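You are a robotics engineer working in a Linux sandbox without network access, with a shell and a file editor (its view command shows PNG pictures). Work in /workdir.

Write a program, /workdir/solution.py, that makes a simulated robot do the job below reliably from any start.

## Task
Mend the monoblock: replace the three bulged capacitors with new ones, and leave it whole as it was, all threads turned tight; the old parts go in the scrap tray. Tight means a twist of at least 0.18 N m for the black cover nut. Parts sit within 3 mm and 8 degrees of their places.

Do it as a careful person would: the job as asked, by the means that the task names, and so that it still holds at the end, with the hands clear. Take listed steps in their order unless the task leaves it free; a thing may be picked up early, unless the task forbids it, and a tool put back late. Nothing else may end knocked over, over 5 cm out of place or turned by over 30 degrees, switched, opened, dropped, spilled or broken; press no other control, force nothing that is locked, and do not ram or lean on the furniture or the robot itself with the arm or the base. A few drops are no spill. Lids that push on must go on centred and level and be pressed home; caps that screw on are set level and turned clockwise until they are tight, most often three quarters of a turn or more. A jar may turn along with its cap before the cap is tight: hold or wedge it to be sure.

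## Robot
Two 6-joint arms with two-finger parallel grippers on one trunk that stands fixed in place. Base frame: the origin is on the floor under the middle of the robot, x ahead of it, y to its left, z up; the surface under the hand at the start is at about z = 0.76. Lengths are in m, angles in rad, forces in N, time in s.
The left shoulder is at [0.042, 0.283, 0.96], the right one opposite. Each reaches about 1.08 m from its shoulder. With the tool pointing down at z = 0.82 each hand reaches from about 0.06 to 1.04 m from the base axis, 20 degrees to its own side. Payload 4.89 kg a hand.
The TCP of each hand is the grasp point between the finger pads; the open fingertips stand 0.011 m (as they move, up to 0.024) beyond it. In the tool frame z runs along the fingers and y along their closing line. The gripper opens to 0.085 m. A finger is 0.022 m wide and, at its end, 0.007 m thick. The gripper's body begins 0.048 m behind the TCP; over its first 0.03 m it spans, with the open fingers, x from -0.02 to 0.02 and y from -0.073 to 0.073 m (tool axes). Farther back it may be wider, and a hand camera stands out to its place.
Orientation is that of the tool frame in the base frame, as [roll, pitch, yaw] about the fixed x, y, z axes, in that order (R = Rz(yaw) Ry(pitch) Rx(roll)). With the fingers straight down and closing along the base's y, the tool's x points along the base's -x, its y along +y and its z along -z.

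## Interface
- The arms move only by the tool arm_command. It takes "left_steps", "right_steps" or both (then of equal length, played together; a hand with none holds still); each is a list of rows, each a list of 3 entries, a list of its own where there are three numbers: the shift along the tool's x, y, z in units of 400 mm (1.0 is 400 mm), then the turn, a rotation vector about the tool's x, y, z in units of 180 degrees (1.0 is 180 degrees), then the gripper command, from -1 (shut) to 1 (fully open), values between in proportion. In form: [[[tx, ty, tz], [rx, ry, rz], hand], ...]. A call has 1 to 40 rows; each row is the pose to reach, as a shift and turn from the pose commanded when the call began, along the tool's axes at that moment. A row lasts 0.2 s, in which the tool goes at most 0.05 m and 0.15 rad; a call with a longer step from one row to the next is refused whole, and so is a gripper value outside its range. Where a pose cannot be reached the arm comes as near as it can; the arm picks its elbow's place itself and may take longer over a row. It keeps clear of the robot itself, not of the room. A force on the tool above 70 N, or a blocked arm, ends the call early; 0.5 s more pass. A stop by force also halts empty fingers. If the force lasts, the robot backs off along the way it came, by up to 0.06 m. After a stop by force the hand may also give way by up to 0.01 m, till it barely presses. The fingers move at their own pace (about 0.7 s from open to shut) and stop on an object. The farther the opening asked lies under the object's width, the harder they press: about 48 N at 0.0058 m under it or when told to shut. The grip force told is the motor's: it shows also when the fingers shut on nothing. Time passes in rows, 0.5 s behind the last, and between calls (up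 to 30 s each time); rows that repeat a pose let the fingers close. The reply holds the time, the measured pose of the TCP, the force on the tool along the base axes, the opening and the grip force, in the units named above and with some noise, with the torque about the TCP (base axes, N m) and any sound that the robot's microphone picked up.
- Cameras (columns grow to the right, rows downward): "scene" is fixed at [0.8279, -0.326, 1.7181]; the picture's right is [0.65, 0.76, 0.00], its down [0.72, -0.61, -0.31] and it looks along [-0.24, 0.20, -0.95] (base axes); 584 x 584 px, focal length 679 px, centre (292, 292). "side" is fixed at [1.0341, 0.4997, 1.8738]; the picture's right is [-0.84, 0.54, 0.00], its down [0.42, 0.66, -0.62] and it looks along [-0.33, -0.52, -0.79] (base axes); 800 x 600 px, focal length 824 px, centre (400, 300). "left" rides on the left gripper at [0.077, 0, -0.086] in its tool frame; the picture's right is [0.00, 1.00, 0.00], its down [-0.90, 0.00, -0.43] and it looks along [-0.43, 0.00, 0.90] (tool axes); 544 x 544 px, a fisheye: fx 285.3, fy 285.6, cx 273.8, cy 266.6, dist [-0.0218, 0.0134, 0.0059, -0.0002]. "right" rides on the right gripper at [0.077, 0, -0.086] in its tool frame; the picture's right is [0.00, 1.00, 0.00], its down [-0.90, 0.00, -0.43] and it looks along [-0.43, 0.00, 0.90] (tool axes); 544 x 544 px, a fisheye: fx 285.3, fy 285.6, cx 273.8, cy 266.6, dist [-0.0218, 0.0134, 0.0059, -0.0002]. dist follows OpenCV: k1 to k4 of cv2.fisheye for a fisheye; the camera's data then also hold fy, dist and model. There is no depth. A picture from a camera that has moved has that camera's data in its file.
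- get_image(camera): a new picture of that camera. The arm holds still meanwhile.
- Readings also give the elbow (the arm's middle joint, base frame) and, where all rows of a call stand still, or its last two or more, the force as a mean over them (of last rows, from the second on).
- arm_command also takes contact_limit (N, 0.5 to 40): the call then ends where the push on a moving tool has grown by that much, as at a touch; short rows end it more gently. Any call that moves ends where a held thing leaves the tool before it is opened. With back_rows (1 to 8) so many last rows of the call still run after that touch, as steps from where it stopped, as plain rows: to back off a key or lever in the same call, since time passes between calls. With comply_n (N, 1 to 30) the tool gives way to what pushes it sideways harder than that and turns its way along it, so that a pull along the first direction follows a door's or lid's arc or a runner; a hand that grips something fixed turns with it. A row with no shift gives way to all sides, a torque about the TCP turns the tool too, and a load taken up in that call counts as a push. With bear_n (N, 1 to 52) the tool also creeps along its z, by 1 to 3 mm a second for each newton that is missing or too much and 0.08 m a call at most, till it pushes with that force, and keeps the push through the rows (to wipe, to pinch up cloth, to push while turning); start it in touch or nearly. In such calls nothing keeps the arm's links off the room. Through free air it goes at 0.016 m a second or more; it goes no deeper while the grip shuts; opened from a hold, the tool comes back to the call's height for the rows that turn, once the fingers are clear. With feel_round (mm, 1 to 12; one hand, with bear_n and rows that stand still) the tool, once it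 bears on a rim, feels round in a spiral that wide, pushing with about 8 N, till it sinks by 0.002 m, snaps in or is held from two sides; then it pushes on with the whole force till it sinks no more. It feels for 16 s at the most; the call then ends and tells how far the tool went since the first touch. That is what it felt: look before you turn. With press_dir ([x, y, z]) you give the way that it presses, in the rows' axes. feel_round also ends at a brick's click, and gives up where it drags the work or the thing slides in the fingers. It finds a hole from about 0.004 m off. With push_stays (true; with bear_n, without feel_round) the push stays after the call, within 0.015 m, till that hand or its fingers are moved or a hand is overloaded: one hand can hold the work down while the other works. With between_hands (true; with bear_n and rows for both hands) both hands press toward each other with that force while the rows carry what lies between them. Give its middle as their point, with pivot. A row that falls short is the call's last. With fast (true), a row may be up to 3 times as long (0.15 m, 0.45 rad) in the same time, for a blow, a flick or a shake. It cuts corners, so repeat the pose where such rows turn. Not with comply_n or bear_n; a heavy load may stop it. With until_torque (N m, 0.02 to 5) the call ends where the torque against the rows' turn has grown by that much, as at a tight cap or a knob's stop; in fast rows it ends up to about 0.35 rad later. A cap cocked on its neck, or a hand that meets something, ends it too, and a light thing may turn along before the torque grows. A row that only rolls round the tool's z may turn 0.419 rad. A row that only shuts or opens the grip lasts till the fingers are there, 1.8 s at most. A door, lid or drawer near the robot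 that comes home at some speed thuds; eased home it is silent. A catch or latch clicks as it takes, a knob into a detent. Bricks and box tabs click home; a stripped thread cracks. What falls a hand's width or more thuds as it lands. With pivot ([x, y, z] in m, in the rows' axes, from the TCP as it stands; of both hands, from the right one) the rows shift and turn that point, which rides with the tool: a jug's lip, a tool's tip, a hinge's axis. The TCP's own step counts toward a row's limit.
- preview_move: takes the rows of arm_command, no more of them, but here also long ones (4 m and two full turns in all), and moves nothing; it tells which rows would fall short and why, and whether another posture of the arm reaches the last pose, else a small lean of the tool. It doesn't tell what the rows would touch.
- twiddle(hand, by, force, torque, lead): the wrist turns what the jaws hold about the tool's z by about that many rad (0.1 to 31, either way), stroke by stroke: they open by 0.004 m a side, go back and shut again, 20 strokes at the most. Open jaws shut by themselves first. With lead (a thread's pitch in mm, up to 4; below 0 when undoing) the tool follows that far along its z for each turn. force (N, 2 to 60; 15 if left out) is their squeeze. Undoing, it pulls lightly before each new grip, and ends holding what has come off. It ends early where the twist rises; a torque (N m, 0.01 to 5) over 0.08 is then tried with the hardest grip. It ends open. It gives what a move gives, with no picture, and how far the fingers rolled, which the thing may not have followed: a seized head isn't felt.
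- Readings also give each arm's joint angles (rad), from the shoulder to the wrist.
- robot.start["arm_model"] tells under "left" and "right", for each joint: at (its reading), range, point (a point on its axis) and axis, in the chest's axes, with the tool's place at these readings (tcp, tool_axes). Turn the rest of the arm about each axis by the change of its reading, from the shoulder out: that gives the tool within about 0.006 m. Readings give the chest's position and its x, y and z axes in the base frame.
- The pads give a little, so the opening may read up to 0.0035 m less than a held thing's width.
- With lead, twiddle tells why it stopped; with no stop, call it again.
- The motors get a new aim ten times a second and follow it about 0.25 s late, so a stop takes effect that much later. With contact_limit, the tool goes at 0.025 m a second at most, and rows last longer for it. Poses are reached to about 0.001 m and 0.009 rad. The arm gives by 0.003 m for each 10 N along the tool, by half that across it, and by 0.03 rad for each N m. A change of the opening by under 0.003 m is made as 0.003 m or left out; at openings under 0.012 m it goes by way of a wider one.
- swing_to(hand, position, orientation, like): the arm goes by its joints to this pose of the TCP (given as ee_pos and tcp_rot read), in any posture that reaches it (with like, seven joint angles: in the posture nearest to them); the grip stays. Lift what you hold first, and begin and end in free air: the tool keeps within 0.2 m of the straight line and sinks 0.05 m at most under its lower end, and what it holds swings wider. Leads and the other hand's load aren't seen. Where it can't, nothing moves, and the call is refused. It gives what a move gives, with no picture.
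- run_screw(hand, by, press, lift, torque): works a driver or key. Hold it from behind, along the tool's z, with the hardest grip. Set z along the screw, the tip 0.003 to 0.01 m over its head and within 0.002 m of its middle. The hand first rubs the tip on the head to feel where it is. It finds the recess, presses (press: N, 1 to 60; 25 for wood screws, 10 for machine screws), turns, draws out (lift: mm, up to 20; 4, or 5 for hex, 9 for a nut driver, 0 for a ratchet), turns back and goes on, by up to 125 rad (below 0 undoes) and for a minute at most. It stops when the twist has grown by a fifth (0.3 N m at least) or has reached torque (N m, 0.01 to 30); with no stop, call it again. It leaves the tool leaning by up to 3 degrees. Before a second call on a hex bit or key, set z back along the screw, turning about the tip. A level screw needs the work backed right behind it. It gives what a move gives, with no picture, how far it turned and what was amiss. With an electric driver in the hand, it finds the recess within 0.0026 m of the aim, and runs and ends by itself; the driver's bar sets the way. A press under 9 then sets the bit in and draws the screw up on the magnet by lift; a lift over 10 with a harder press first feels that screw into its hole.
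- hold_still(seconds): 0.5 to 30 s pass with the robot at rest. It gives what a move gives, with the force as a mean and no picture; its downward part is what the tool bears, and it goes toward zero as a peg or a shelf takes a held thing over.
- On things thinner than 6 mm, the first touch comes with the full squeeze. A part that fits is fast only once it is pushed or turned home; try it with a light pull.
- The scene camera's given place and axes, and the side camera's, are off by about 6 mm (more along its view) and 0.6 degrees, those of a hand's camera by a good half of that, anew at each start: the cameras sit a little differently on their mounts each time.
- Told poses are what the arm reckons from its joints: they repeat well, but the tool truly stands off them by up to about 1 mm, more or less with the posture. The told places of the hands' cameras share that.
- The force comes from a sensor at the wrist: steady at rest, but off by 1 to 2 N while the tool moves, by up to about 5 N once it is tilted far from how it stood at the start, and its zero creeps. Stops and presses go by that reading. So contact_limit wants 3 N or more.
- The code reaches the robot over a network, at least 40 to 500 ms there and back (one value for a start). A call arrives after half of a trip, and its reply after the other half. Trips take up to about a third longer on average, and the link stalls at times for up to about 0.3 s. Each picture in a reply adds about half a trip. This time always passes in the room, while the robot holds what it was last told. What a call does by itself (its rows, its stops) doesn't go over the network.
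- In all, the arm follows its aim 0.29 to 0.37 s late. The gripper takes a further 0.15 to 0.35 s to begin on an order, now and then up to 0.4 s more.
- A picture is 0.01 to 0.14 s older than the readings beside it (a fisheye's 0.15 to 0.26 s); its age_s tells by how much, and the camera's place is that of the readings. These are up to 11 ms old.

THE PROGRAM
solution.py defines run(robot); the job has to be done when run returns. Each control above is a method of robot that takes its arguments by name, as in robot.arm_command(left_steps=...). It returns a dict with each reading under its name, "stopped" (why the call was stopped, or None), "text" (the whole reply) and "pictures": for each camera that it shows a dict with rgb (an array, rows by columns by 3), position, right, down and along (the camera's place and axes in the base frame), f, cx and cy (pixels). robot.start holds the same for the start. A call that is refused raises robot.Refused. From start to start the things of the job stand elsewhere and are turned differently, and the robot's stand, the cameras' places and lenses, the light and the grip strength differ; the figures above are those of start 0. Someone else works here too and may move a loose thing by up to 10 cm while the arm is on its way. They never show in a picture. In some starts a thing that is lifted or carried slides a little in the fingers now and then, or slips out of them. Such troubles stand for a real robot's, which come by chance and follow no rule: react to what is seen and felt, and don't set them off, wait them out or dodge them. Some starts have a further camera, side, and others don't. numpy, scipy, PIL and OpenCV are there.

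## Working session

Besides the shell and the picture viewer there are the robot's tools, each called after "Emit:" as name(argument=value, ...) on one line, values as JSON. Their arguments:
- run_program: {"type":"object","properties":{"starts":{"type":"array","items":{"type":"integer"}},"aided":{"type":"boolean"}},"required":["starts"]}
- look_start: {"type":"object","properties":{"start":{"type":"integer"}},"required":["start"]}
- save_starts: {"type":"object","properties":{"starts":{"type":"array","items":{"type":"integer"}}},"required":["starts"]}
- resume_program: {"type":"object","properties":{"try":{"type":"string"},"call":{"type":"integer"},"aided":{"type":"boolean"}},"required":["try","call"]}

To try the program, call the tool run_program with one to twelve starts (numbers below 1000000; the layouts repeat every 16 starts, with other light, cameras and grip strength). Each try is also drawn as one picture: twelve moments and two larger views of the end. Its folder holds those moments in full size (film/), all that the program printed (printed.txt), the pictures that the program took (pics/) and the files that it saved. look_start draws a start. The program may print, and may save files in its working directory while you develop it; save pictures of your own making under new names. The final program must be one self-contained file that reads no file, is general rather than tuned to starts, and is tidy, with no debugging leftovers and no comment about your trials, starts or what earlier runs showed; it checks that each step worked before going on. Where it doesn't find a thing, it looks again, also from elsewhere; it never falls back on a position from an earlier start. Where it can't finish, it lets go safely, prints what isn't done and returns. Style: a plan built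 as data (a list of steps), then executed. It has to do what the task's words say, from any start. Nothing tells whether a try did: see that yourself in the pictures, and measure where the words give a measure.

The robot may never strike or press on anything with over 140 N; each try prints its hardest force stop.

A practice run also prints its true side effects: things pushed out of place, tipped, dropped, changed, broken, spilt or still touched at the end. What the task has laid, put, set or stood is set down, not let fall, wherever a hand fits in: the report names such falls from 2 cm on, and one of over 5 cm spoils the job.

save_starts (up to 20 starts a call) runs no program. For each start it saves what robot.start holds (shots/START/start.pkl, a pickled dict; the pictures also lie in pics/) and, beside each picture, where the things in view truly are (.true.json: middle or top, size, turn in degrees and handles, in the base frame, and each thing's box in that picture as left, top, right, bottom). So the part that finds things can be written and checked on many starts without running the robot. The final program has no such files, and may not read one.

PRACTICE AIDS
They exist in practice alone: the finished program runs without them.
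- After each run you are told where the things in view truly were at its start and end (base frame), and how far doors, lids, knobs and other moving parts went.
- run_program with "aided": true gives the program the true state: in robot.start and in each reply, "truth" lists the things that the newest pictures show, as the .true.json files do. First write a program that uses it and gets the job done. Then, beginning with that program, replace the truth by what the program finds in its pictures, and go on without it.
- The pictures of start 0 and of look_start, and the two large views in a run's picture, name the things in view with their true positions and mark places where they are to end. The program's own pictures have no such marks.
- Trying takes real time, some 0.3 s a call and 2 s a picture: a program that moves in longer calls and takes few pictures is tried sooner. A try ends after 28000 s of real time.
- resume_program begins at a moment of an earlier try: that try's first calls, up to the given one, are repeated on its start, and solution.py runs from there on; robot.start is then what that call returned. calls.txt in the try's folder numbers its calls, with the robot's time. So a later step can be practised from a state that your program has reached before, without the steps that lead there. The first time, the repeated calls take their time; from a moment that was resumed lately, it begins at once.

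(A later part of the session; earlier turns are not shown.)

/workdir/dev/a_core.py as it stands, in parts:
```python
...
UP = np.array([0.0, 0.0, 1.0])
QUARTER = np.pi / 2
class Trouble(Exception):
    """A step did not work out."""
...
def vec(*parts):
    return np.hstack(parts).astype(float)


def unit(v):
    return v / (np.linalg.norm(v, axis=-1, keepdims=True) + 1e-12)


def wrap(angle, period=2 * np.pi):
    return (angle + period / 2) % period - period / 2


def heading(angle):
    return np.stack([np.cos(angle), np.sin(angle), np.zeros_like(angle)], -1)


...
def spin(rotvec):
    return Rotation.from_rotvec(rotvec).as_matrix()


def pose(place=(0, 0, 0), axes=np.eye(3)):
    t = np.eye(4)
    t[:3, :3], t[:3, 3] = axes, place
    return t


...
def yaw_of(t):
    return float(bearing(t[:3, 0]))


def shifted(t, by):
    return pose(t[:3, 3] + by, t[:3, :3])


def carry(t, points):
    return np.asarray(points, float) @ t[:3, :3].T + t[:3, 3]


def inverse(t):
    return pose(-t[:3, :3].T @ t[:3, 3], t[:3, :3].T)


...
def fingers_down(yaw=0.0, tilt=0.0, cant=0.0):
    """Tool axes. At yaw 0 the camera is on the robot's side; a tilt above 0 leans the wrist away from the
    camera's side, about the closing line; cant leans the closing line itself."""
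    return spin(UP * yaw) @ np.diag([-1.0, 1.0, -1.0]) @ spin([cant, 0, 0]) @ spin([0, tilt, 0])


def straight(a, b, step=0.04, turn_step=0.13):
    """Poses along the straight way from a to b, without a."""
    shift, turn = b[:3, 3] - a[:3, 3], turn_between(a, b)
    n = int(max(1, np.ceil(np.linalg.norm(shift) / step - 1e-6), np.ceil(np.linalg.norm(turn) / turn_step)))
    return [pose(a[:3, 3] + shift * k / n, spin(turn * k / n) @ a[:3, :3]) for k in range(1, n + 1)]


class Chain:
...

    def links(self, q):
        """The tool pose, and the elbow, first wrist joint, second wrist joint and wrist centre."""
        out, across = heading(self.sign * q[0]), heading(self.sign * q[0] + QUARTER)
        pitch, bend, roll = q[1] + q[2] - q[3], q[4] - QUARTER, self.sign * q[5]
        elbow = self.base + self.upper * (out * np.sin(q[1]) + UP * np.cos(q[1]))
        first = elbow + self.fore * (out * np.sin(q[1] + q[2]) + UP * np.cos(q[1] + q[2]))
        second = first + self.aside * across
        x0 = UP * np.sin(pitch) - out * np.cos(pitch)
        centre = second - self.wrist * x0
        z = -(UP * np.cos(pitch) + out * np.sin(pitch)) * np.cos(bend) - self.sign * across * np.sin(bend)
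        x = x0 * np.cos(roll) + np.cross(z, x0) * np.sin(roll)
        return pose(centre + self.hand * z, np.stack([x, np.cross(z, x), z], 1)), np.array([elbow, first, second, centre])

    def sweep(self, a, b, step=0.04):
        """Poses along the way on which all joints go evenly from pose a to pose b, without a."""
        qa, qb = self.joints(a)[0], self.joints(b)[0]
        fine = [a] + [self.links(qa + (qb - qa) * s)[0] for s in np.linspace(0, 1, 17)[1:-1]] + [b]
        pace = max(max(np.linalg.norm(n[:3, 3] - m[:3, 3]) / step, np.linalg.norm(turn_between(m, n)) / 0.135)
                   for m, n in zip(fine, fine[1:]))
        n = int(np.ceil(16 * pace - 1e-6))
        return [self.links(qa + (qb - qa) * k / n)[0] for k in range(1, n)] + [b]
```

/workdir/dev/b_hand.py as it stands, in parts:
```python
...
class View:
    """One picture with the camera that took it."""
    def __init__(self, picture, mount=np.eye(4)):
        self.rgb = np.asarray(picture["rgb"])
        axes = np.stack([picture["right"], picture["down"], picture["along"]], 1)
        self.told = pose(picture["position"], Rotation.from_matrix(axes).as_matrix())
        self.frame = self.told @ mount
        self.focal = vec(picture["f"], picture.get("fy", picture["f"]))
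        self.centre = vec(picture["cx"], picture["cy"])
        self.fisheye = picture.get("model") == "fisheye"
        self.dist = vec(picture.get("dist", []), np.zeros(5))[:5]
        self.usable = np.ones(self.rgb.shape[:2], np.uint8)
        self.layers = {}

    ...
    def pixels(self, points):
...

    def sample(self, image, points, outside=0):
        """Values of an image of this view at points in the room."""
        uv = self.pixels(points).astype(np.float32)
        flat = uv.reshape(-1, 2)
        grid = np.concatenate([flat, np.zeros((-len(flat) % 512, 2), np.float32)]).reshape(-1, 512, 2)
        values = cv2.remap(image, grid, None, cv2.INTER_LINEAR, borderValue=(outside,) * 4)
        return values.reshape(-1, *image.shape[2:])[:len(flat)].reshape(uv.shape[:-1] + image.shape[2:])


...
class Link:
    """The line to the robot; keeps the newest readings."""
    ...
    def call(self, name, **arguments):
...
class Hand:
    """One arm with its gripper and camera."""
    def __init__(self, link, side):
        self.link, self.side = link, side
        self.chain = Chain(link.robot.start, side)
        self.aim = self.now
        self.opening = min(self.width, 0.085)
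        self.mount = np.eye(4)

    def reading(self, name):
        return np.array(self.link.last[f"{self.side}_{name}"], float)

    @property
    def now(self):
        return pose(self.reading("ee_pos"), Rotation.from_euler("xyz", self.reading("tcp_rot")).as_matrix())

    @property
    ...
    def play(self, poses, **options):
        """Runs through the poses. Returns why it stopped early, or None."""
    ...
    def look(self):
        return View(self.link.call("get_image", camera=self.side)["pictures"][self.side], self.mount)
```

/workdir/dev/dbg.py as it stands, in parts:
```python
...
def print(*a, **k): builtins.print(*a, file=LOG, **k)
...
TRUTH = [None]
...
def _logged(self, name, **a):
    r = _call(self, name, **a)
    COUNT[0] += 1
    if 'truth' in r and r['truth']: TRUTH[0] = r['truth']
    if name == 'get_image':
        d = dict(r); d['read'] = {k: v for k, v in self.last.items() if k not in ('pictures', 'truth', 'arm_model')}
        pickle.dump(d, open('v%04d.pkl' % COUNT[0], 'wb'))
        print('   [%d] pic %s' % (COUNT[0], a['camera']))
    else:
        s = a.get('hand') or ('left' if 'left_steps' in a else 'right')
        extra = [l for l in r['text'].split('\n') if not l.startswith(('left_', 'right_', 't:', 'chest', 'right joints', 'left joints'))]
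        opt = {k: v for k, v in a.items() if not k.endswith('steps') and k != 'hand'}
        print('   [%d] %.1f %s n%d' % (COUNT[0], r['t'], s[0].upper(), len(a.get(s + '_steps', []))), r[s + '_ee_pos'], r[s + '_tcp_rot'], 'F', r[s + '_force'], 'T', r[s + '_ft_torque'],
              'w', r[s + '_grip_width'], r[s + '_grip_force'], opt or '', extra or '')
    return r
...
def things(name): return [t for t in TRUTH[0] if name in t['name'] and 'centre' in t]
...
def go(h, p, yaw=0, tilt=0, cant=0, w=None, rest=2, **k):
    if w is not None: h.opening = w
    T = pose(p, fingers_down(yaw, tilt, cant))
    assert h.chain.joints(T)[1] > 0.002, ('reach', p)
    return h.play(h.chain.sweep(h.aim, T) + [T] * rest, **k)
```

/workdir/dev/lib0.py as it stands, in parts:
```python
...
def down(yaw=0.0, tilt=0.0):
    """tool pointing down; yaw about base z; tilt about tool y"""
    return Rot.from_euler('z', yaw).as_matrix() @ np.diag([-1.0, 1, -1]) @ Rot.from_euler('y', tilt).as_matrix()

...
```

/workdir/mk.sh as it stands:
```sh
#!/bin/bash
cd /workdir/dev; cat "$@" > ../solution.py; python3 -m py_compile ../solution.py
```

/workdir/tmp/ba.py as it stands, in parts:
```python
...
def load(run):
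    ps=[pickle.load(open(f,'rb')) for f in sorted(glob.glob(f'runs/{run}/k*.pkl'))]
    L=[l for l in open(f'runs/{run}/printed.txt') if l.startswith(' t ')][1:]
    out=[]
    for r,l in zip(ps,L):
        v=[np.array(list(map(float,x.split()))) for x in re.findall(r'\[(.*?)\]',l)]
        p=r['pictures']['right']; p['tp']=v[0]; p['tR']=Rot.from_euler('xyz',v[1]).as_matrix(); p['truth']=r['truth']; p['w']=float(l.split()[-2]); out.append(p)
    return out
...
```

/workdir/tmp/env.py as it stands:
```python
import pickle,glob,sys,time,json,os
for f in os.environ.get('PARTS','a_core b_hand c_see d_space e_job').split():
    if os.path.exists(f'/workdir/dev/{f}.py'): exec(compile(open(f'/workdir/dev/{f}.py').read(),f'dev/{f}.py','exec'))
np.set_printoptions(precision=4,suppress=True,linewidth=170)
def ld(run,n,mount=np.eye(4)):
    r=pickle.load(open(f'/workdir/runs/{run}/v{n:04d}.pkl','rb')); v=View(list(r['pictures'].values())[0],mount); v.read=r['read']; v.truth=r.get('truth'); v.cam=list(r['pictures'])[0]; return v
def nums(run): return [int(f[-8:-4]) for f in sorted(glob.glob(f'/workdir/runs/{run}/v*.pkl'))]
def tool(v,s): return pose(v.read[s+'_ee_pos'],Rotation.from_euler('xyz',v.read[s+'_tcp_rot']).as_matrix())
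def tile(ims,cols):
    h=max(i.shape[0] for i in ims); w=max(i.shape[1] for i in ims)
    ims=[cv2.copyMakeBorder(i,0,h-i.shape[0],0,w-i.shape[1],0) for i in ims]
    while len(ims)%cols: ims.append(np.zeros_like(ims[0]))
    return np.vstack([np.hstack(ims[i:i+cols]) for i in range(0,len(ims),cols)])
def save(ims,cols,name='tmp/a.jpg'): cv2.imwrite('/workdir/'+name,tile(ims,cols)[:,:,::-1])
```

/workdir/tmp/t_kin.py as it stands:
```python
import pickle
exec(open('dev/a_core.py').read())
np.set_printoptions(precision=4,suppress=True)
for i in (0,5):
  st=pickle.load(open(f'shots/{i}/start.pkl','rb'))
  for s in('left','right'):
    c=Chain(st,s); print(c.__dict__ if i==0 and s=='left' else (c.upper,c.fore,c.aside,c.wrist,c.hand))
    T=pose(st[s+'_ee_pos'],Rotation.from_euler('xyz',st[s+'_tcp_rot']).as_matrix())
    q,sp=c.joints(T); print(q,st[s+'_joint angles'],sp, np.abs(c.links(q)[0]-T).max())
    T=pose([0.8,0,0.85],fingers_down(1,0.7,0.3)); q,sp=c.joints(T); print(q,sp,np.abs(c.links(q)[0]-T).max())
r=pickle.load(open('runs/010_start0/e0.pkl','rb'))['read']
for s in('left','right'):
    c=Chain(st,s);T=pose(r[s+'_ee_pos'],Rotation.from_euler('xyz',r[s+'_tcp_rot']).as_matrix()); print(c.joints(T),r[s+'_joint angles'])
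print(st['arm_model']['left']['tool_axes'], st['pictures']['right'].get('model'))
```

View /workdir/tmp/a.jpg

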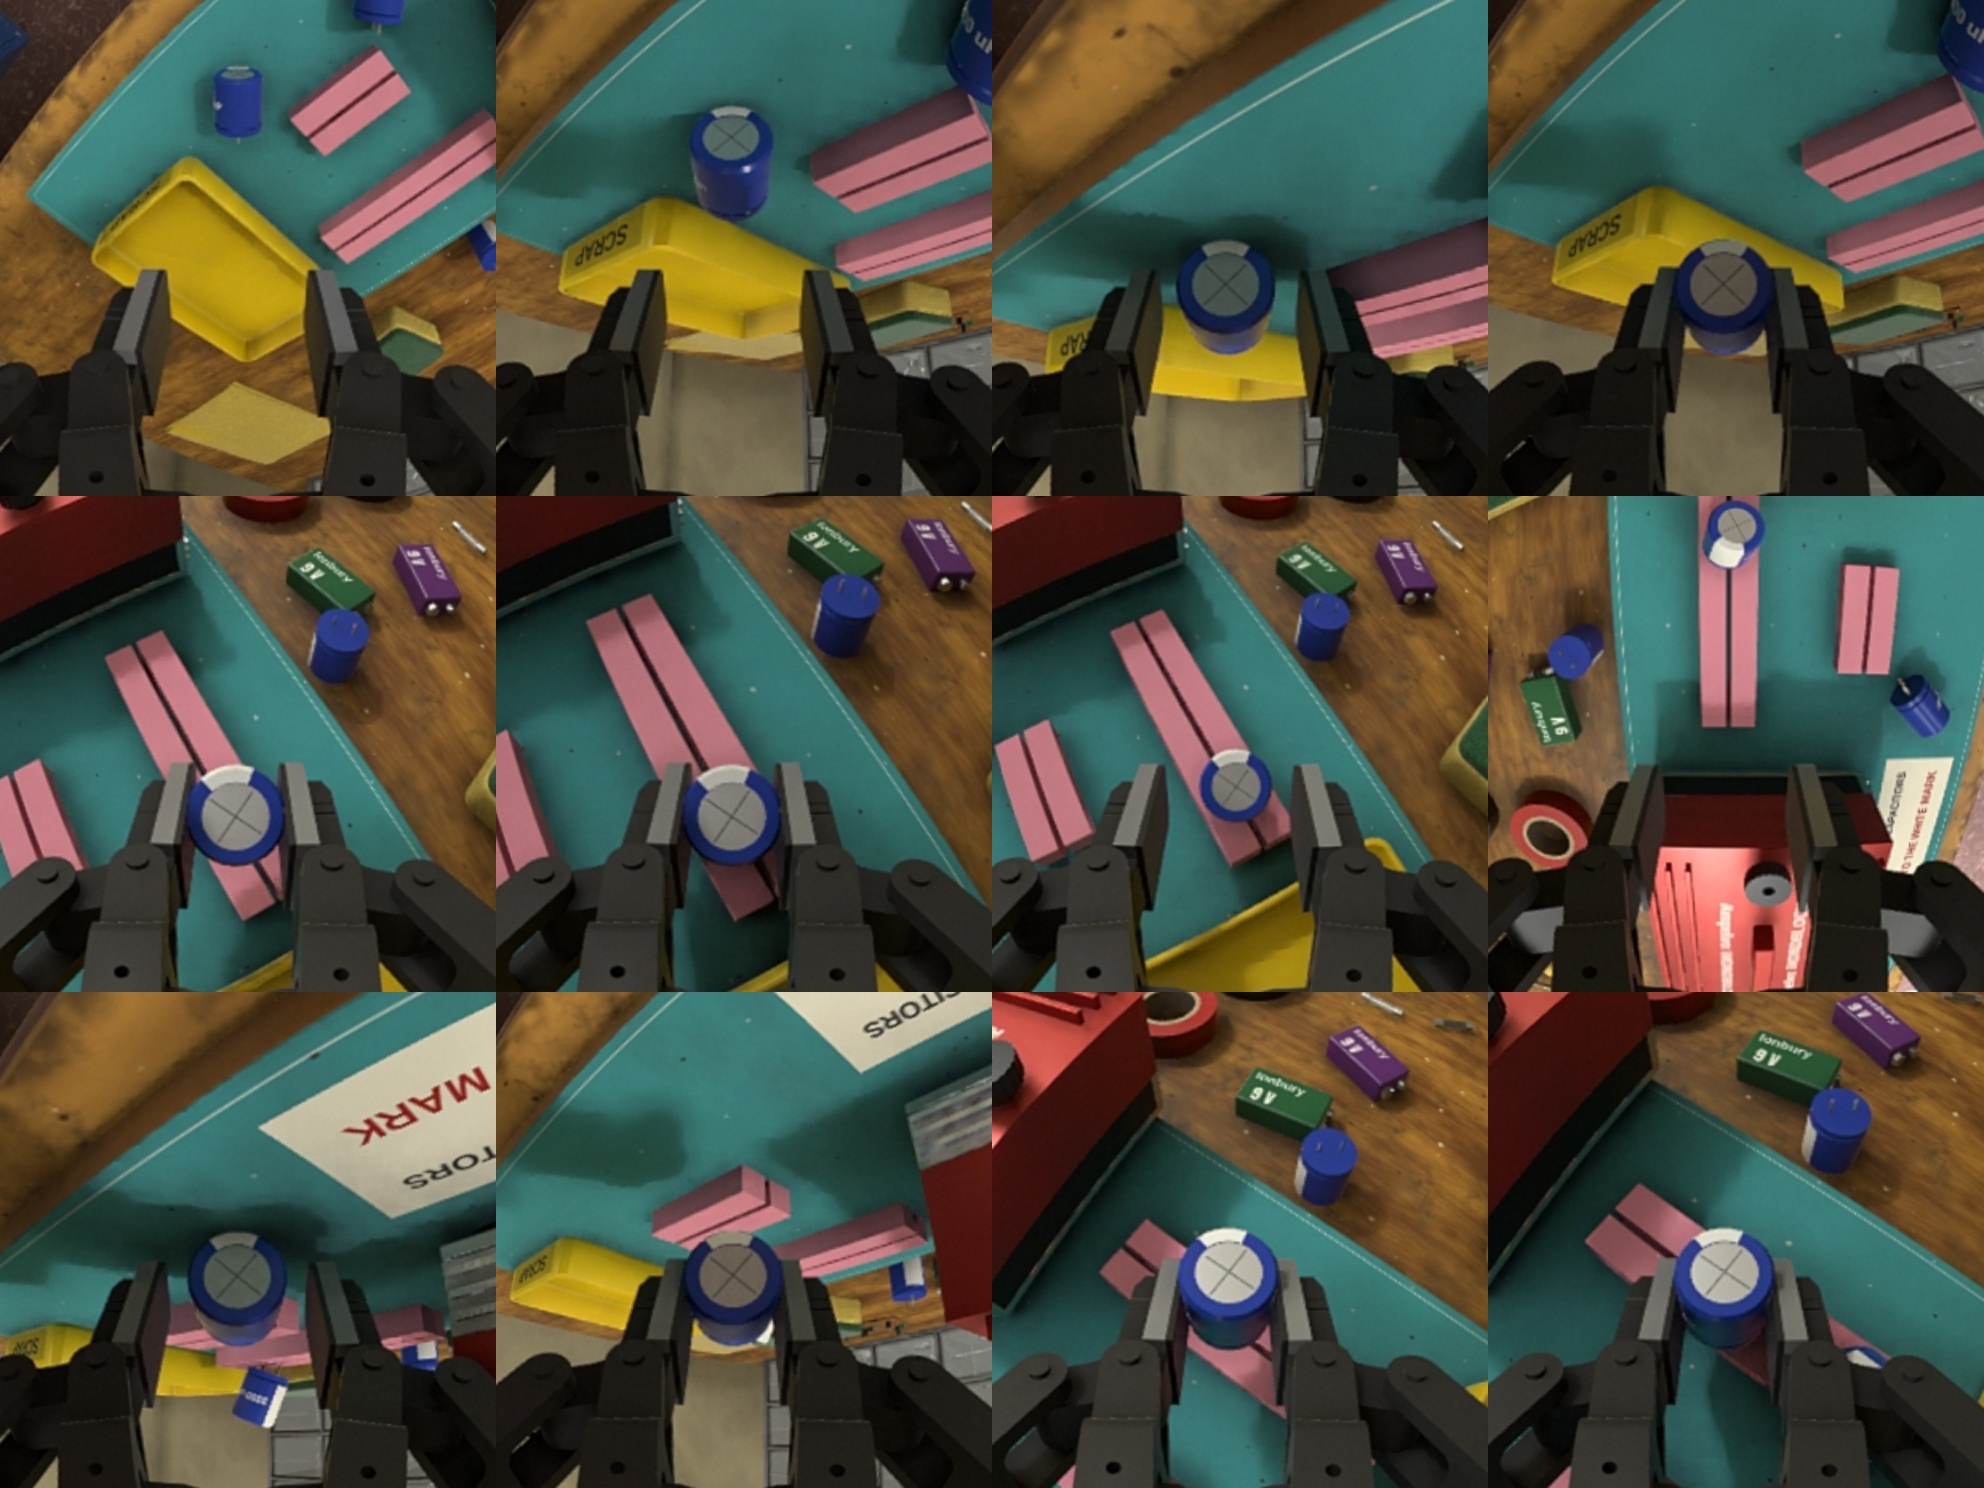

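```bash
cd /workdir; ls dev runs; grep -v -e " pic " runs/012_start16/log.txt | grep -e FOAM -e FEEL -e SLIDE -e opts -e bear_n -e "stopped in" -e "   T " | sed -e 's/\[0.025, 0.025, 0.037\]//' -e 's/new capacitor//' | cut -c1-200 | grep -v -e "0.84[0-9], -0.1" -e "0.85[0-9], -0.1" -e "T  \[0.646" | head -50; grep bear_n runs/012_start0/log.txt | sed 's/.*press_dir//' | cut -c80-500
```

```text
dev:
a_core.py
b_hand.py
dbg.py
lib0.py
x1.py
x2.py

runs:
002_start0
003_start0
004_start0
005_start0
006_start0
007_start0
008_start0
009_start0
009_start11
009_start2
009_start7
010_start0
011_start0
011_start1
011_start12
011_start14
011_start8
011_start9
012_start0
012_start16
      T  [0.645, -0.253, 0.784]  47.0 90 [0.772, 0.797]
      T  [0.645, -0.253, 0.784]  47.0 90 [0.772, 0.797]
   [15] 17.1 R n15 [0.6739, -0.2439, 0.8127] [-2.978, 0.091, 2.559] F [-1.7, 0.0, 3.7] T [0.19, 0.11, 0.03] w 0.0247 25.8  ['stops so far: 1, the hardest at 82 N', 'stopped in row 7 (right hand): the 
      T  [0.674, -0.247, 0.794]  -10.0 57 [0.771, 0.817]
opts [np.float64(0.9948376736367681), np.float64(-2.146754979953025)] -2.146754979953025
      T  [0.752, -0.253, 0.857]  -106.0 44 [0.833, 0.88]
      T  [0.65, -0.154, 0.785]  -134.0 90 [0.771, 0.798]
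      T  [0.752, -0.253, 0.827]  -106.0 44 [0.803, 0.85]
      T  [0.65, -0.154, 0.785]  -134.0 90 [0.771, 0.798]
   [23] 28.6 R n6 [0.7473, -0.2575, 0.8152] [-3.142, -0.916, 0.99] F [-1.5, 2.2, 4.4] T [-0.58, 0.07, -0.32] w 0.0244 22.3 {'contact_limit': 3} ['stops so far: 1, the hardest at 82 N', "stopped in row
FOAM -3 [ 0.7553 -0.2452  0.8039]
      T  [0.749, -0.253, 0.802]  -107.0 44 [0.778, 0.825]
      T  [0.65, -0.154, 0.785]  -134.0 90 [0.771, 0.798]
   [27] 33.3 R n6 [0.7487, -0.2575, 0.8154] [-3.138, -0.909, 0.993] F [-1.2, 1.9, 4.9] T [-0.52, 0.12, -0.24] w 0.0244 22.9 {'contact_limit': 3} ['stops so far: 1, the hardest at 82 N', "stopped in ro
FOAM -2 [ 0.7566 -0.2452  0.804 ]
      T  [0.751, -0.253, 0.802]  -107.0 44 [0.778, 0.825]
      T  [0.65, -0.154, 0.785]  -134.0 90 [0.771, 0.798]
   [33] 41.2 R n6 [0.7491, -0.2573, 0.8155] [-3.138, -0.909, 0.993] F [-0.8, 2.1, 4.0] T [-0.49, 0.1, -0.25] w 0.0244 21.9 {'contact_limit': 3} ['stops so far: 1, the hardest at 82 N', "stopped in row
FOAM -1 [ 0.757  -0.245   0.8041]
      T  [0.751, -0.253, 0.802]  -107.0 44 [0.778, 0.825]
      T  [0.65, -0.154, 0.785]  -134.0 90 [0.771, 0.798]
   [37] 45.8 R n6 [0.7501, -0.2569, 0.8155] [-3.138, -0.909, 0.993] F [-1.7, 1.6, 4.9] T [-0.5, 0.09, -0.27] w 0.0244 22.1 {'contact_limit': 3} ['stops so far: 1, the hardest at 82 N', "stopped in row
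FOAM 0 [ 0.758  -0.2446  0.8041]
      T  [0.752, -0.253, 0.802]  -107.0 44 [0.778, 0.825]
      T  [0.65, -0.154, 0.785]  -134.0 90 [0.771, 0.798]
   [43] 53.8 R n6 [0.7511, -0.2574, 0.8154] [-3.142, -0.907, 0.995] F [-0.9, 2.3, 4.7] T [-0.6, 0.13, -0.27] w 0.0244 22.4 {'contact_limit': 3} ['stops so far: 1, the hardest at 82 N', "stopped in row
FOAM 1 [ 0.759  -0.2451  0.804 ]
      T  [0.753, -0.253, 0.802]  -107.0 44 [0.778, 0.826]
      T  [0.65, -0.154, 0.785]  -134.0 90 [0.771, 0.798]
   [49] 61.6 R n6 [0.7522, -0.258, 0.8154] [-3.14, -0.907, 0.995] F [-1.2, 1.7, 5.1] T [-0.55, 0.11, -0.27] w 0.0244 22.3 {'contact_limit': 3} ['stops so far: 1, the hardest at 82 N', "stopped in row 
FOAM 2 [ 0.7601 -0.2457  0.804 ]
      T  [0.754, -0.254, 0.802]  -107.0 44 [0.778, 0.826]
      T  [0.65, -0.154, 0.785]  -134.0 90 [0.771, 0.798]
   [53] 66.3 R n6 [0.7528, -0.2569, 0.8155] [-3.141, -0.907, 0.995] F [-1.1, 1.9, 5.0] T [-0.54, 0.12, -0.26] w 0.0244 22.2 {'contact_limit': 3} ['stops so far: 1, the hardest at 82 N', "stopped in ro
FOAM 3 [ 0.7607 -0.2446  0.8041]
      T  [0.755, -0.253, 0.802]  -107.0 44 [0.778, 0.826]
      T  [0.65, -0.154, 0.785]  -134.0 90 [0.771, 0.798]
   [59] 74.2 R n6 [0.7532, -0.2577, 0.8156] [-3.14, -0.908, 0.995] F [-0.6, 1.5, 4.6] T [-0.5, 0.12, -0.21] w 0.0244 22.3 {'contact_limit': 3} ['stops so far: 1, the hardest at 82 N', "stopped in row 
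FOAM [ 0.7611 -0.2454  0.8042]
   [60] 91.6 R n3 [0.7578, -0.2568, 0.8152] [-3.124, -0.916, 0.998] F [-6.5, 8.0, 12.4] T [-0.41, 0.26, -0.2] w 0.0244 22.6 {'bear_n': 6, 'feel_round': 5, 'press_dir': [np.float64(-0.7882746700023471)
FEEL [ 0.7654 -0.2443  0.8039]
      T  [0.76, -0.253, 0.802]  -106.0 44 [0.778, 0.825]
      T  [0.65, -0.154, 0.785]  -134.0 90 [0.771, 0.798]
      T  [0.726, -0.261, 0.79]  -53.0 180 [0.772, 0.809]
      T  [0.65, -0.154, 0.785]  -134.0 90 [0.771, 0.798]
      T  [0.726, -0.261, 0.79]  -53.0 180 [0.772, 0.809]
      T  [0.65, -0.154, 0.785]  -134.0 90 [0.771, 0.798]
      T  [0.726, -0.261, 0.79]  -53.0 180 [0.772, 0.809]
      T  [0.65, -0.154, 0.785]  -134.0 90 [0.771, 0.798]
      T  [0.726, -0.261, 0.79]  -53.0 180 [0.772, 0.809]
at64(0.6097898020518567)]} ['the right tool went since the first touch: [-0.0024, -0.0003, -0.003]', 'stops so far: 2, the hardest at 70 N', 'stopped in row 3 (right hand): it sank and bears again, or is held from two sides; the commanded pose is now the measured one']
64(0.6153057923047147)]} ['stops so far: 4, the hardest at 75 N']
```

```bash
cd /workdir; cat > tmp/t1.py <<'EOF'
exec(open('/workdir/tmp/env.py').read())
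for s in range(16):
    st=pickle.load(open(f'shots/{s}/start.pkl','rb'))
    T=[t for f in glob.glob(f'shots/{s}/pics/*.true.json') for t in json.load(open(f))['things']]
    C=np.array([t for t in T if t['name']=='finned cover'][0]['centre']); C[2]=0
    tr=np.array([t for t in T if t['name']=='scrap tray' and 'top' in t][0]['top'])
    for cam in ('scene','side'):
        v=View(st['pictures'][cam]); hsv=cv2.cvtColor(v.rgb,cv2.COLOR_RGB2HSV_FULL)
        g=np.stack(np.meshgrid(np.linspace(-1,1,9),np.linspace(-1,1,9),[0]),-1).reshape(-1,3)
        out=[]
        for n,c,r in [('red',C+[0.03,0,0.848],0.02),('teal',C+[-0.03,0.15,0.772],0.02),('wood',C+[0.115,-0.24,0.76],0.015),('yel',tr,0.02),('pink',C+[0.02,-0.21,0.785],0.008),('note',C+[-0.105,0,0.772],0.02)]:
            m=np.median(v.sample(v.rgb,c+g*r),0).astype(np.uint8); out.append('%s %3d %3d %3d'%(n,*m))
        if cam=='scene' or s<6: print(s,cam[:2],' | '.join(out))
EOF
python3 tmp/t1.py
```

```text
0 sc red 130  56  56 | teal  62 101 105 | wood  76  59  38 | yel 144 132  40 | pink 144  96 110 | note  90  92  85
0 si red  95  29  26 | teal  57 132 140 | wood  80  57  28 | yel 149 131  17 | pink 150 101 114 | note 147 150 139
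1 sc red 124  41  38 | teal  66 149 156 | wood 100  72  39 | yel 169 147  22 | pink 183 121 138 | note 214 218 206
1 si red 136  51  48 | teal  64 147 152 | wood 101  74  38 | yel 176 157  25 | pink 185 126 141 | note 104  32  31
2 sc red  96  31  29 | teal  57 129 140 | wood  89  65  36 | yel 150 130  18 | pink 174 115 137 | note 196 198 196
2 si red 115  46  44 | teal  96  43  42 | wood 100  78  60 | yel 151 131  37 | pink 174 115 133 | note 149  76  79
3 sc red 123  49  47 | teal  55 128 132 | wood  90  67  38 | yel 154 136  29 | pink 160 106 121 | note 172 176 165
3 si red 206 104 105 | teal 185  90  89 | wood 117 101  83 | yel 173 155  55 | pink 178 119 135 | note 196 183 172
4 sc red 124  41  35 | teal  71 149 151 | wood 103  70  35 | yel 178 147  23 | pink 195 122 129 | note 220 211 192
4 si red 191  88  82 | teal 153  79  74 | wood 109  83  60 | yel 168 142  44 | pink 183 115 127 | note 203 185 170
5 sc red 129  48  45 | teal  60 136 143 | wood  76  55  32 | yel 132 113  19 | pink 156 102 115 | note 199 201 191
5 si red  92  25  20 | teal  77 160 163 | wood 104  69  34 | yel 168 137  17 | pink 194 123 134 | note 239 228 215
6 sc red 150  55  50 | teal  70 157 158 | wood 112  82  45 | yel 182 160  26 | pink 204 139 152 | note 101 128 148
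7 sc red 137  47  46 | teal  68 154 161 | wood 111  82  44 | yel 184 163  27 | pink 200 137 157 | note 224 231 220
8 sc red 139  55  52 | teal  50 106 104 | wood  83  60  35 | yel 140 119  26 | pink 153  97 105 | note 176 169 153
9 sc red 131  42  36 | teal  69 141 141 | wood 113  80  40 | yel 208 179  27 | pink 211 139 151 | note 237 241 222
10 sc red 117  38  34 | teal  51 107 104 | wood  89  62  34 | yel 156 130  31 | pink 167 103 110 | note 118 116 102
11 sc red 128  43  39 | teal  64 137 137 | wood 101  69  38 | yel 173 144  25 | pink 182 114 124 | note 197 184 169
12 sc red 128  42  36 | teal  66 146 147 | wood  94  67  34 | yel 166 144  20 | pink 172 118 127 | note 203 206 188
13 sc red 122  39  35 | teal  62 140 145 | wood  93  66  34 | yel 165 141  20 | pink 159 114 129 | note 207 208 193
14 sc red 117  38  33 | teal  63 139 142 | wood  99  70  35 | yel 172 147  22 | pink 189 122 136 | note 208 207 193
15 sc red 106  33  30 | teal  61 135 141 | wood  92  65  33 | yel 162 139  18 | pink 178 117 133 | note 182 179 172
```

```bash
cd /workdir; python3 - <<'EOF'
s=open('dev/a_core.py').read()
i=s.index('    def links(self, q):')
s=s[:i]+'''    def links(self, q):
        """The tool's axes, and the places of the elbow, two wrist joints and wrist centre, for joint angles."""
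        turn, lift, elbow, wrist, bend, roll = np.moveaxis(q, -1, 0)[..., None]
        out, across = heading(self.sign * turn[..., 0]), heading(self.sign * turn[..., 0] + QUARTER)
        pitch = lift + elbow - wrist
        middle = self.base + self.upper * (out * np.sin(lift) + UP * np.cos(lift))
        first = middle + self.fore * (out * np.sin(lift + elbow) + UP * np.cos(lift + elbow))
        second = first + self.aside * across
        x0 = UP * np.sin(pitch) - out * np.cos(pitch)
        z = self.sign * across * np.cos(bend) - (UP * np.cos(pitch) + out * np.sin(pitch)) * np.sin(bend)
        x = x0 * np.cos(roll) + np.cross(z, x0) * np.sin(self.sign * roll)
        return np.stack([x, np.cross(z, x), z], -1), np.stack([middle, first, second, second - self.wrist * x0], -2)

    def within_reach(self, t, spare=0.005):
        """The pose, drawn toward the shoulder as far as it takes."""
        for _ in range(3):
            lack = spare - self.joints(t)[1]
            if lack > 0:
                t = shifted(t, unit((self.base - t[:3, 3] + self.hand * t[:3, 2]) * [1, 1, 0]) * lack)
        return t

    def swing(self, a, b, step=0.045):
        """Poses from a to b, without a: the TCP goes straight, the wrist joints turn evenly."""
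        qa, qb = self.joints(a)[0], self.joints(b)[0]
        fine = self.links(qa + (qb - qa) * np.linspace(0, 1, 17)[:, None])[0]
        turn = Rotation.from_matrix(fine[1:] @ fine[:-1].transpose(0, 2, 1)).magnitude().max() * 16
        n = int(np.ceil(max(np.linalg.norm(b[:3, 3] - a[:3, 3]) / step, turn / 0.135)))
        share = np.arange(1, n)[:, None] / max(n, 1)
        places = a[:3, 3] + (b[:3, 3] - a[:3, 3]) * share
        return [pose(p, r) for p, r in zip(places, self.links(qa + (qb - qa) * share)[0])] + [b]
'''
s=s.replace('''def carry(t, points):
    return np.asarray(points, float) @ t[:3, :3].T + t[:3, 3]''','''def carry(t, points):
    """Points of a frame in the frame around it; t may be a stack of poses."""
    points = np.asarray(points, float)
    if t.ndim == 2:
        return points @ t[:3, :3].T + t[:3, 3]
    return points @ np.swapaxes(t[..., :3, :3], -1, -2) + t[..., None, :3, 3]''')
s=s.replace('''def straight(a, b, step=0.04, turn_step=0.13):''','''def grid(*axes):
    return np.stack(np.meshgrid(*axes, indexing="ij"), -1).reshape(-1, len(axes)).astype(float)


def straight(a, b, step=0.045, turn_step=0.14):''')
open('dev/a_core.py','w').write(s)
EOF
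cat > dev/d_space.py <<'EOF'


# ---------------------------------------------------------------- room to move

def block(frame, half_x, half_y, top, x=0.0, y=0.0, rounding=0.0):
    """An upright solid on the bench, given in a frame: place, heading, half sizes, corner radius, top."""
    place = carry(frame, (x, y, top))
    return vec(place[:2], yaw_of(frame), half_x, half_y, rounding, place[2])


def post(frame, radius, top, x=0.0, y=0.0):
    return block(frame, radius, radius, top, x, y, radius)


def outline_distance(solid, points):
    x, y, yaw, half_x, half_y, rounding, _ = solid
    dx, dy = points[..., 0] - x, points[..., 1] - y
    u = np.abs(dx * np.cos(yaw) + dy * np.sin(yaw)) - half_x + rounding
    v = np.abs(dy * np.cos(yaw) - dx * np.sin(yaw)) - half_y + rounding
    return corner_distance(u, v) - rounding


def corner_distance(u, v):
    return np.hypot(np.maximum(u, 0), np.maximum(v, 0)) + np.minimum(np.maximum(u, v), 0)


class Room:
    """What stands on the bench: named solids, and outlines of unnamed clutter at a few heights."""

    FAR = 0.03

    def __init__(self):
        self.solids, self.clutter, self.chart = {}, [], None

    def gaps(self, points, radii, skip=()):
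        """How far each ball is from the nearest thing, up to FAR."""
        flat, radii = points.reshape(-1, 3), np.broadcast_to(radii, points.shape[:-1]).reshape(-1)
        gap, low = np.full(len(flat), self.FAR), flat[:, 2] - radii
        lo, hi = flat.min(0) - 0.1, flat.max(0) + 0.1
        for name, solids in self.solids.items():
            for solid in solids if name not in skip else ():
                size = np.hypot(solid[3], solid[4])
                if (solid[:2] > lo[:2] - size).all() and (solid[:2] < hi[:2] + size).all():
                    k = np.flatnonzero(low < solid[6] + self.FAR)
                    away = corner_distance(outline_distance(solid, flat[k]), flat[k, 2] - solid[6])
                    gap[k] = np.minimum(gap[k], away - radii[k])
        for top, distance in self.clutter if "clutter" not in skip else ():
            k = np.flatnonzero(low < top + self.FAR)
            away = corner_distance(self.chart.read(distance, flat[k]), flat[k, 2] - top)
            gap[k] = np.minimum(gap[k], away - radii[k])
        return gap.reshape(points.shape[:-1])

    def clearance(self, tools, balls, skip=()):
        """The least gap of a set of balls at each tool pose."""
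        return self.gaps(carry(np.asarray(tools), balls[:, :3]), balls[:, 3], skip).min(-1)

    def arm_clearance(self, chain, tools):
        joints = chain.links(chain.joints(tools)[0])[1]
        return self.gaps(joints, 0.07).min(-1)


def tip_depth(opening):
    """How far the fingertips stand beyond the TCP."""
    return np.sqrt(0.0575 ** 2 - (opening / 2 - 0.0057) ** 2) - 0.0335


def finger_balls(opening):
    half, tip = opening / 2, tip_depth(opening)
    one = np.vstack([grid(np.linspace(-0.01, 0.01, 5), [half + 0.001, half + 0.006], [tip - 0.001], [0.001]),
                     grid([-0.0075, 0, 0.0075], [half + 0.0035], tip - np.arange(0.006, 0.037, 0.0075), [0.0035]),
                     grid([-0.004, 0.004], [half + 0.007], tip - vec(0.015, 0.024, 0.033), [0.005])])
    return np.vstack([one, one * [1, -1, 1, 1]])


def body_balls(opening):
    half, tip = opening / 2, tip_depth(opening)
    knuckle, heel = vec(half + 0.005, tip - 0.043), vec(half + 0.022, tip - 0.05)
    outer = vec(min(0.056 + 0.33 * half, 0.062), -0.064 - 0.58 * half)
    links = [(0.007, (knuckle + heel) / 2)] + [(0.007, p) for p in np.linspace(heel, outer, 5)]
    links += [(0.012, p) for p in np.linspace(knuckle, (0.0127, -0.083), 4)]
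    one = np.array([(side * x, y, z, 0.0075) for x, (y, z) in links for side in (-1, 1)])
    rim = heading(np.arange(12) * np.pi / 6) * 0.03 - UP * 0.113
    camera = carry(pose((0.0825, 0, -0.101), spin([0, -0.445, 0])), grid(*[[-0.007, 0.007]] * 3))
    return np.vstack([one, one * [1, -1, 1, 1],
                      grid([0], [-0.022, 0, 0.022], [-0.07, -0.09], [0.02]),
                      np.c_[rim, np.full(12, 0.009)], grid([0], [0], [-0.14, -0.17, -0.2], [0.041]),
                      grid([-0.049, -0.035], [-0.011, 0.011], [-0.092, -0.104, -0.116], [0.0075]),
                      np.c_[camera, np.full(8, 0.008)], [(0.048, 0, -0.12, 0.008), (0.063, 0, -0.113, 0.008)]])


def tool_balls(opening):
    return np.vstack([finger_balls(opening), body_balls(opening)])


def route(room, hand, goal, margin=0.014):
    """The lowest clear way to a pose: up, across, down."""
    chain, start, balls = hand.chain, hand.aim, hand.balls()
    ends = room.clearance([start, goal], balls)
    low = min(start[2, 3], goal[2, 3])
    for level in low + np.arange(0, 0.24, 0.012):
        a, b = (shifted(t, UP * max(0, level - t[2, 3])) for t in (start, goal))
        legs = [straight(start, a), chain.swing(a, b), straight(b, goal)]
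        path, need = [start], []
        for leg, least in zip(legs, (min(margin, ends[0] - 0.001), min(margin, ends.min() + 0.004), min(margin, ends[1] - 0.001))):
            for t in leg:
                t = t if t is leg[-1] and leg is legs[-1] else chain.within_reach(t, 0.003)
                if not np.allclose(t, path[-1], atol=1e-5):
                    steps = straight(path[-1], t, 0.048, 0.147)
                    path += steps
                    need += [least] * len(steps)
        if not need:
            return []
        fine = [(t, least) for a, b, least in zip(path, path[1:], need) for t in straight(a, b, 0.012, 0.07)]
        tools, need = np.array([t for t, _ in fine]), np.array([least for _, least in fine])
        if ((room.clearance(tools, balls) >= need).all() and (room.arm_clearance(chain, tools) > 0).all()
                and (chain.joints(tools)[1] > 0).all()):
            return path[1:]
    raise Trouble("there is no clear way for the arm")
EOF
cat > dev/c_see.py <<'EOF'


# ---------------------------------------------------------------- seeing

SHADES = {
    "red": lambda r, g, b: (r - g - np.abs(g - b)) / (r + 20),
    "green": lambda r, g, b: (g - np.maximum(r, b)) / (g + 20),
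    "blue": lambda r, g, b: (b - np.maximum(r, g)) / (b + 20),
    "yellow": lambda r, g, b: (g - b - 2 * np.abs(0.85 * r - g)) / (g + 20),
    "teal": lambda r, g, b: (np.minimum(g, b) - r - np.abs(g - b)) / (g + 20),
}


def shade(view, name):
    """An image of how much each pixel has of a colour."""
    if name not in view.layers:
        view.layers[name] = SHADES[name](*cv2.split(view.rgb.astype(np.float32))).astype(np.float32)
    return view.layers[name]


class Chart:
    """A square grid over a part of the bench."""

    def __init__(self, centre, half, cell):
        self.cell, self.corner = cell, np.asarray(centre[:2]) - half
        self.shape = tuple(np.ceil(2 * np.broadcast_to(half, 2) / cell).astype(int))

    def place(self, cells, z):
        cells = np.asarray(cells)
        return np.concatenate([self.corner + cells * self.cell, np.full(cells.shape[:-1] + (1,), z)], -1)

    def plane(self, z):
        return self.place(np.moveaxis(np.indices(self.shape), 0, -1), z)

    def read(self, image, points):
        cells = np.moveaxis((points[..., :2] - self.corner) / self.cell, -1, 0)
        return ndimage.map_coordinates(image, cells, order=1, mode="nearest")

    def patches(self, mask, z, least=0.0):
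        """The connected parts of a mask as sets of points, largest first."""
        labels, count = ndimage.label(mask)
        sizes = np.bincount(labels.ravel(), minlength=count + 1)[1:] * self.cell ** 2
        return [self.place(np.argwhere(labels == k + 1), z) for k in np.argsort(-sizes) if sizes[k] >= least]


def landmarks(view, z):
    """Distinct spots of a picture laid flat on the bench: places, rays in the camera's axes, looks."""
    chart = Chart(view.eye + view.frame[:3, 2] * 0.08, 0.26, 0.0008)
    plane = chart.plane(z)
    flat = view.sample(cv2.cvtColor(view.rgb, cv2.COLOR_RGB2GRAY), plane)
    mask = cv2.erode(view.sample(view.usable, plane), np.ones((9, 9), np.uint8))
    spots, looks = cv2.SIFT_create(1500, contrastThreshold=0.012).detectAndCompute(flat, mask)
    if len(spots) < 10:
        return None
    places = chart.place([spot.pt[::-1] for spot in spots], z)
    return places, unit((places - view.eye) @ view.frame[:3, :3]), looks, np.array([(s.angle, s.size) for s in spots])


def calibrate(views, z):
    """How a hand's camera truly sits on its mount, from spots seen in several pictures, and where these are."""
    found = [(view, marks) for view in views if (marks := landmarks(view, z))]
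    pairs = []
    for k, (one, a) in enumerate(found):
        for other, b in found[:k]:
            near = cv2.BFMatcher().knnMatch(a[2], b[2], k=2)
            i, j = np.array([(m.queryIdx, m.trainIdx) for m, n in near if m.distance < 0.8 * n.distance], int).reshape(-1, 2).T
            good = ((np.linalg.norm(a[0][i] - b[0][j], axis=1) < 0.05) & (a[3][i, 1] < 12)
                    & (np.abs(wrap(a[3][i, 0] - b[3][j, 0], 360)) < 20))
            pairs.append((one.told, other.told, a[1][i[good]], b[1][j[good]]))
    if sum(len(pair[2]) for pair in pairs) < 80:
        raise Trouble("the hand's camera shows too little to be calibrated")

    def rays(x):
        mount = pose(x[:3], spin(x[3:]))
        for one, other, a, b in pairs:
            one, other = one @ mount, other @ mount
            yield one[:3, 3], other[:3, 3] - one[:3, 3], a @ one[:3, :3].T, b @ other[:3, :3].T

    def misses(x):
        parts = [x[:3] * 100, x[3:] * 50]
        for _, base, a, b in rays(x):
            na, nb = np.cross(base, a), np.cross(base, b)
            parts.append(285 * (na * b).sum(1) / np.sqrt((na ** 2).sum(1) + (nb ** 2).sum(1)))
        return np.concatenate(parts)

    x = least_squares(misses, np.zeros(6), loss="soft_l1", f_scale=0.5, x_scale=1e-3).x
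    x = least_squares(misses, x, loss="cauchy", f_scale=0.3, x_scale=1e-3).x
    spots = []
    for eye, base, a, b in rays(x):
        normal = np.cross(a, b)
        good = (np.linalg.norm(normal, axis=1) > 0.25) & (np.abs(unit(normal) @ base) < 0.0006)
        depth = (np.cross(base, b) * normal).sum(1) / ((normal ** 2).sum(1) + 1e-12)
        spots.append((eye + a * depth[:, None])[good])
    return pose(x[:3], spin(x[3:])), np.vstack(spots)
EOF
python3 - <<'EOF'
s=open('/workdir/dev/b_hand.py').read()
s=s.replace('''        self.mount = np.eye(4)

    def reading''','''        self.mount = np.eye(4)
        self.load = np.zeros((0, 4))
        self.camera = inverse(self.now) @ View(link.robot.start["pictures"][side]).told

    def balls(self):
        """Balls in the tool frame that wrap the gripper and what it holds."""
        return np.vstack([tool_balls(max(self.width, self.opening)), self.load])

    def reading''')
s=s.replace('''        return View(self.link.call("get_image", camera=self.side)["pictures"][self.side], self.mount)
''','''        view = View(self.link.call("get_image", camera=self.side)["pictures"][self.side], self.mount)
        view.hide(view.told @ inverse(self.camera), self.balls())
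        return view
''')
s=s.replace('''        self.usable = np.ones(self.rgb.shape[:2], np.uint8)
''','''        rows, columns = np.indices(self.rgb.shape[:2])
        lens = np.hypot(columns - self.centre[0], rows - self.centre[1]) < 1.05 * self.focal[0]
        self.usable = (lens | (not self.fisheye)).astype(np.uint8)
''')
s=s.replace('''    def sample(self, image, points, outside=0):''','''    def hide(self, tool, balls):
        """Marks the pixels that these balls of a tool cover as not usable."""
        centres = carry(tool, balls[:, :3])
        depth = (centres - self.eye) @ self.frame[:3, 2]
        sizes = self.focal[0] * (1.25 * balls[:, 3] + 0.001) / np.linalg.norm(centres - self.eye, axis=1)
        for (u, v), size in zip(self.pixels(centres[depth > 0.02]), sizes[depth > 0.02]):
            cv2.circle(self.usable, (int(u), int(v)), int(size + 1), 0, -1)

    def sample(self, image, points, outside=0):''')
open('/workdir/dev/b_hand.py','w').write(s)
s=open('/workdir/dev/dbg.py').read()
s=s.replace("h.chain.sweep(h.aim, T)","h.chain.swing(h.aim, T)").replace("if not l.startswith(('left_',","if not l.startswith(('stops so far', 'left_',")
s=s.replace("if not k.endswith('steps') and k != 'hand'","if not k.endswith('steps') and k not in ('hand', 'press_dir')")
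open('/workdir/dev/dbg.py','w').write(s)
EOF
cat > dev/x3.py <<'EOF'
SURVEY = [(-0.14, -0.27, 0.27, 0.0, 0.0), (-0.19, -0.13, 0.22, 0.1, -0.5), (-0.12, -0.03, 0.27, 0.8, 0.1), (-0.03, -0.27, 0.22, 1.4, -0.45),
          (0.0, -0.12, 0.29, 1.7, 0.45), (0.10, -0.24, 0.25, 2.7, 0.1), (0.11, -0.04, 0.26, 2.8, 0.5)]
def run(robot):
    link=Link(robot); R=Hand(link,'right'); L=Hand(link,'left'); TRUTH[0]=robot.start['truth']
    C=np.array(things('cover')[0]['centre']); C[2]=0.772
    room=Room(); F=pose(C)
    room.solids['table']=[block(F,1,1,0.03)]; room.solids['cover']=[block(F,0.08,0.12,0.1)]
    park=lambda h: pose([0.5,-h.chain.sign*0.45,1.05],fingers_down())
    for h,o in ((L,R),(R,L)):
        o.play(route(room,o,park(o)))
        s=h.chain.sign
        for x,y,z,yaw,tilt in SURVEY:
            A=fingers_down(s*yaw,tilt); T=pose(C+[x,s*y,z]-A@h.camera[:3,3],A)
            T2=h.chain.within_reach(T,0.01); print('pulled',(T2-T)[:3,3])
            h.play(route(room,h,T2)+[T2]*2); h.look()
EOF
./mk.sh a_core.py b_hand.py c_see.py d_space.py dbg.py x3.py; python3 tmp/t_kin.py 2>&1 | tail -3
cat > tmp/fake.py <<'EOF'
# kinematic stand-in for the robot, to catch errors before a real run
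import pickle,json,glob,sys,numpy as np,os
from scipy.spatial.transform import Rotation as Rot
class Fake:
    class Refused(Exception): pass
    def __init__(s,n):
        s.start=pickle.load(open(f'/workdir/shots/{n}/start.pkl','rb')); s.start['truth']=[t for f in glob.glob(f'/workdir/shots/{n}/pics/*.true.json') for t in json.load(open(f))['things']]
        s.r={k:v for k,v in s.start.items() if k!='pictures'}; s.r['text']=''
    def arm_command(s,**a):
        for side in('left','right'):
            if side+'_steps' in a:
                p=np.array(s.r[side+'_ee_pos']); R=Rot.from_euler('xyz',s.r[side+'_tcp_rot']); lp=np.zeros(3); lr=Rot.identity()
                for t,r,g in a[side+'_steps']:
                    t=np.array(t)*0.4; r=Rot.from_rotvec(np.array(r)*np.pi)
                    assert np.linalg.norm(t-lp)<=0.05 and (r*lr.inv()).magnitude()<=0.15,(t-lp,(r*lr.inv()).magnitude()); lp,lr=t,r
                s.r=dict(s.r); s.r[side+'_ee_pos']=(p+R.apply(t)).round(5); s.r[side+'_tcp_rot']=(R*r).as_euler('xyz').round(5); s.r['t']+=0.5+0.2*len(a[side+'_steps']); s.r[side+'_grip_width']=(g+1)/2*0.085
        return s.r
    def get_image(s,camera): return {'pictures':{camera:s.start['pictures'][camera]},'stopped':None,'text':''}
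if __name__=='__main__':
    os.makedirs('/tmp/fake',exist_ok=True); os.chdir('/tmp/fake')
    for n in sys.argv[1:]:
        g={}; exec(compile(open('/workdir/solution.py').read(),'solution.py','exec'),g); g['run'](Fake(int(n))); print(open('log.txt').read()[-1800:])
EOF
time python3 tmp/fake.py 11; grep pulled /tmp/fake/log.txt
```

```text
    q,sp=c.joints(T); print(q,st[s+'_joint angles'],sp, np.abs(c.links(q)[0]-T).max())
                                                               ~~~~~~~~~~~~~^~
ValueError: operands could not be broadcast together with shapes (3,3) (4,4) 
[9] pic left
pulled [-0.0764  0.0515  0.    ]
   [10] 12.6 L n10 [0.8068 0.0297 0.9513] [-3.1416 -0.45    1.4416] F [0.0, 0.1, -0.1] T [-0.02, 0.0, 0.0] w 0.085 0.1  ['']
   [11] pic left
pulled [-0.0186  0.0073  0.    ]
   [12] 15.3 L n11 [0.9075 0.1087 0.929 ] [-3.1416 -0.1     0.4416] F [0.0, 0.1, -0.1] T [-0.02, 0.0, 0.0] w 0.085 0.1  ['']
   [13] pic left
pulled [-0.0562  0.0376  0.    ]
   [14] 17.0 L n6 [ 0.9165 -0.0407  0.9198] [-3.1416 -0.5     0.3416] F [0.0, 0.1, -0.1] T [-0.02, 0.0, 0.0] w 0.085 0.1  ['']
   [15] pic left
   [16] 21.9 L n22 [0.5  0.45 1.05] [ 3.1416 -0.     -3.1416] F [0.0, 0.1, -0.1] T [-0.02, 0.0, 0.0] w 0.085 0.1  ['']
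pulled [0. 0. 0.]
   [17] 24.4 R n10 [ 0.824  -0.3801  0.9556] [3.1416 0.     3.1416] F [0.0, -0.1, 0.1] T [0.03, 0.01, 0.0] w 0.085 0.0  ['']
   [18] pic right
pulled [0. 0. 0.]
   [19] 26.1 R n6 [ 0.8056 -0.2293  0.9527] [ 3.1416  0.5    -3.0416] F [0.0, -0.1, 0.1] T [0.03, 0.01, 0.0] w 0.085 0.0  ['']
   [20] pic right
pulled [0. 0. 0.]
   [21] 28.4 R n9 [ 0.8147 -0.092   0.9485] [ 3.1416 -0.1    -2.3416] F [0.0, -0.1, 0.1] T [0.03, 0.01, 0.0] w 0.085 0.0  ['']
   [22] pic right
pulled [0. 0. 0.]
   [23] 30.7 R n9 [ 0.8761 -0.2755  0.9473] [ 3.1416  0.45   -1.7416] F [0.0, -0.1, 0.1] T [0.03, 0.01, 0.0] w 0.085 0.0  ['']
   [24] pic right
pulled [0. 0. 0.]
   [25] 33.2 R n10 [ 0.8841 -0.1993  0.9512] [ 3.1416 -0.45   -1.4416] F [0.0, -0.1, 0.1] T [0.03, 0.01, 0.0] w 0.085 0.0  ['']
   [26] pic right
pulled [0. 0. 0.]
   [27] 35.9 R n11 [ 0.9274 -0.3213  0.9285] [ 3.1416 -0.1    -0.4416] F [0.0, -0.1, 0.1] T [0.03, 0.01, 0.0] w 0.085 0.0  ['']
   [28] pic right
pulled [0. 0. 0.]
   [29] 37.8 R n7 [ 0.9742 -0.1414  0.9198] [ 3.1416 -0.5    -0.3416] F [0.0, -0.1, 0.1] T [0.03, 0.01, 0.0] w 0.085 0.0  ['']
   [30] pic right

pulled [0. 0. 0.]
pulled [0. 0. 0.]
pulled [-0.062   0.0456  0.    ]
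pulled [0. 0. 0.]
pulled [-0.0764  0.0515  0.    ]
pulled [-0.0186  0.0073  0.    ]
pulled [-0.0562  0.0376  0.    ]
pulled [0. 0. 0.]
pulled [0. 0. 0.]
pulled [0. 0. 0.]
pulled [0. 0. 0.]
pulled [0. 0. 0.]
pulled [0. 0. 0.]
pulled [0. 0. 0.]
real	0m0.553s
user	0m0.679s
sys	0m0.076s
```

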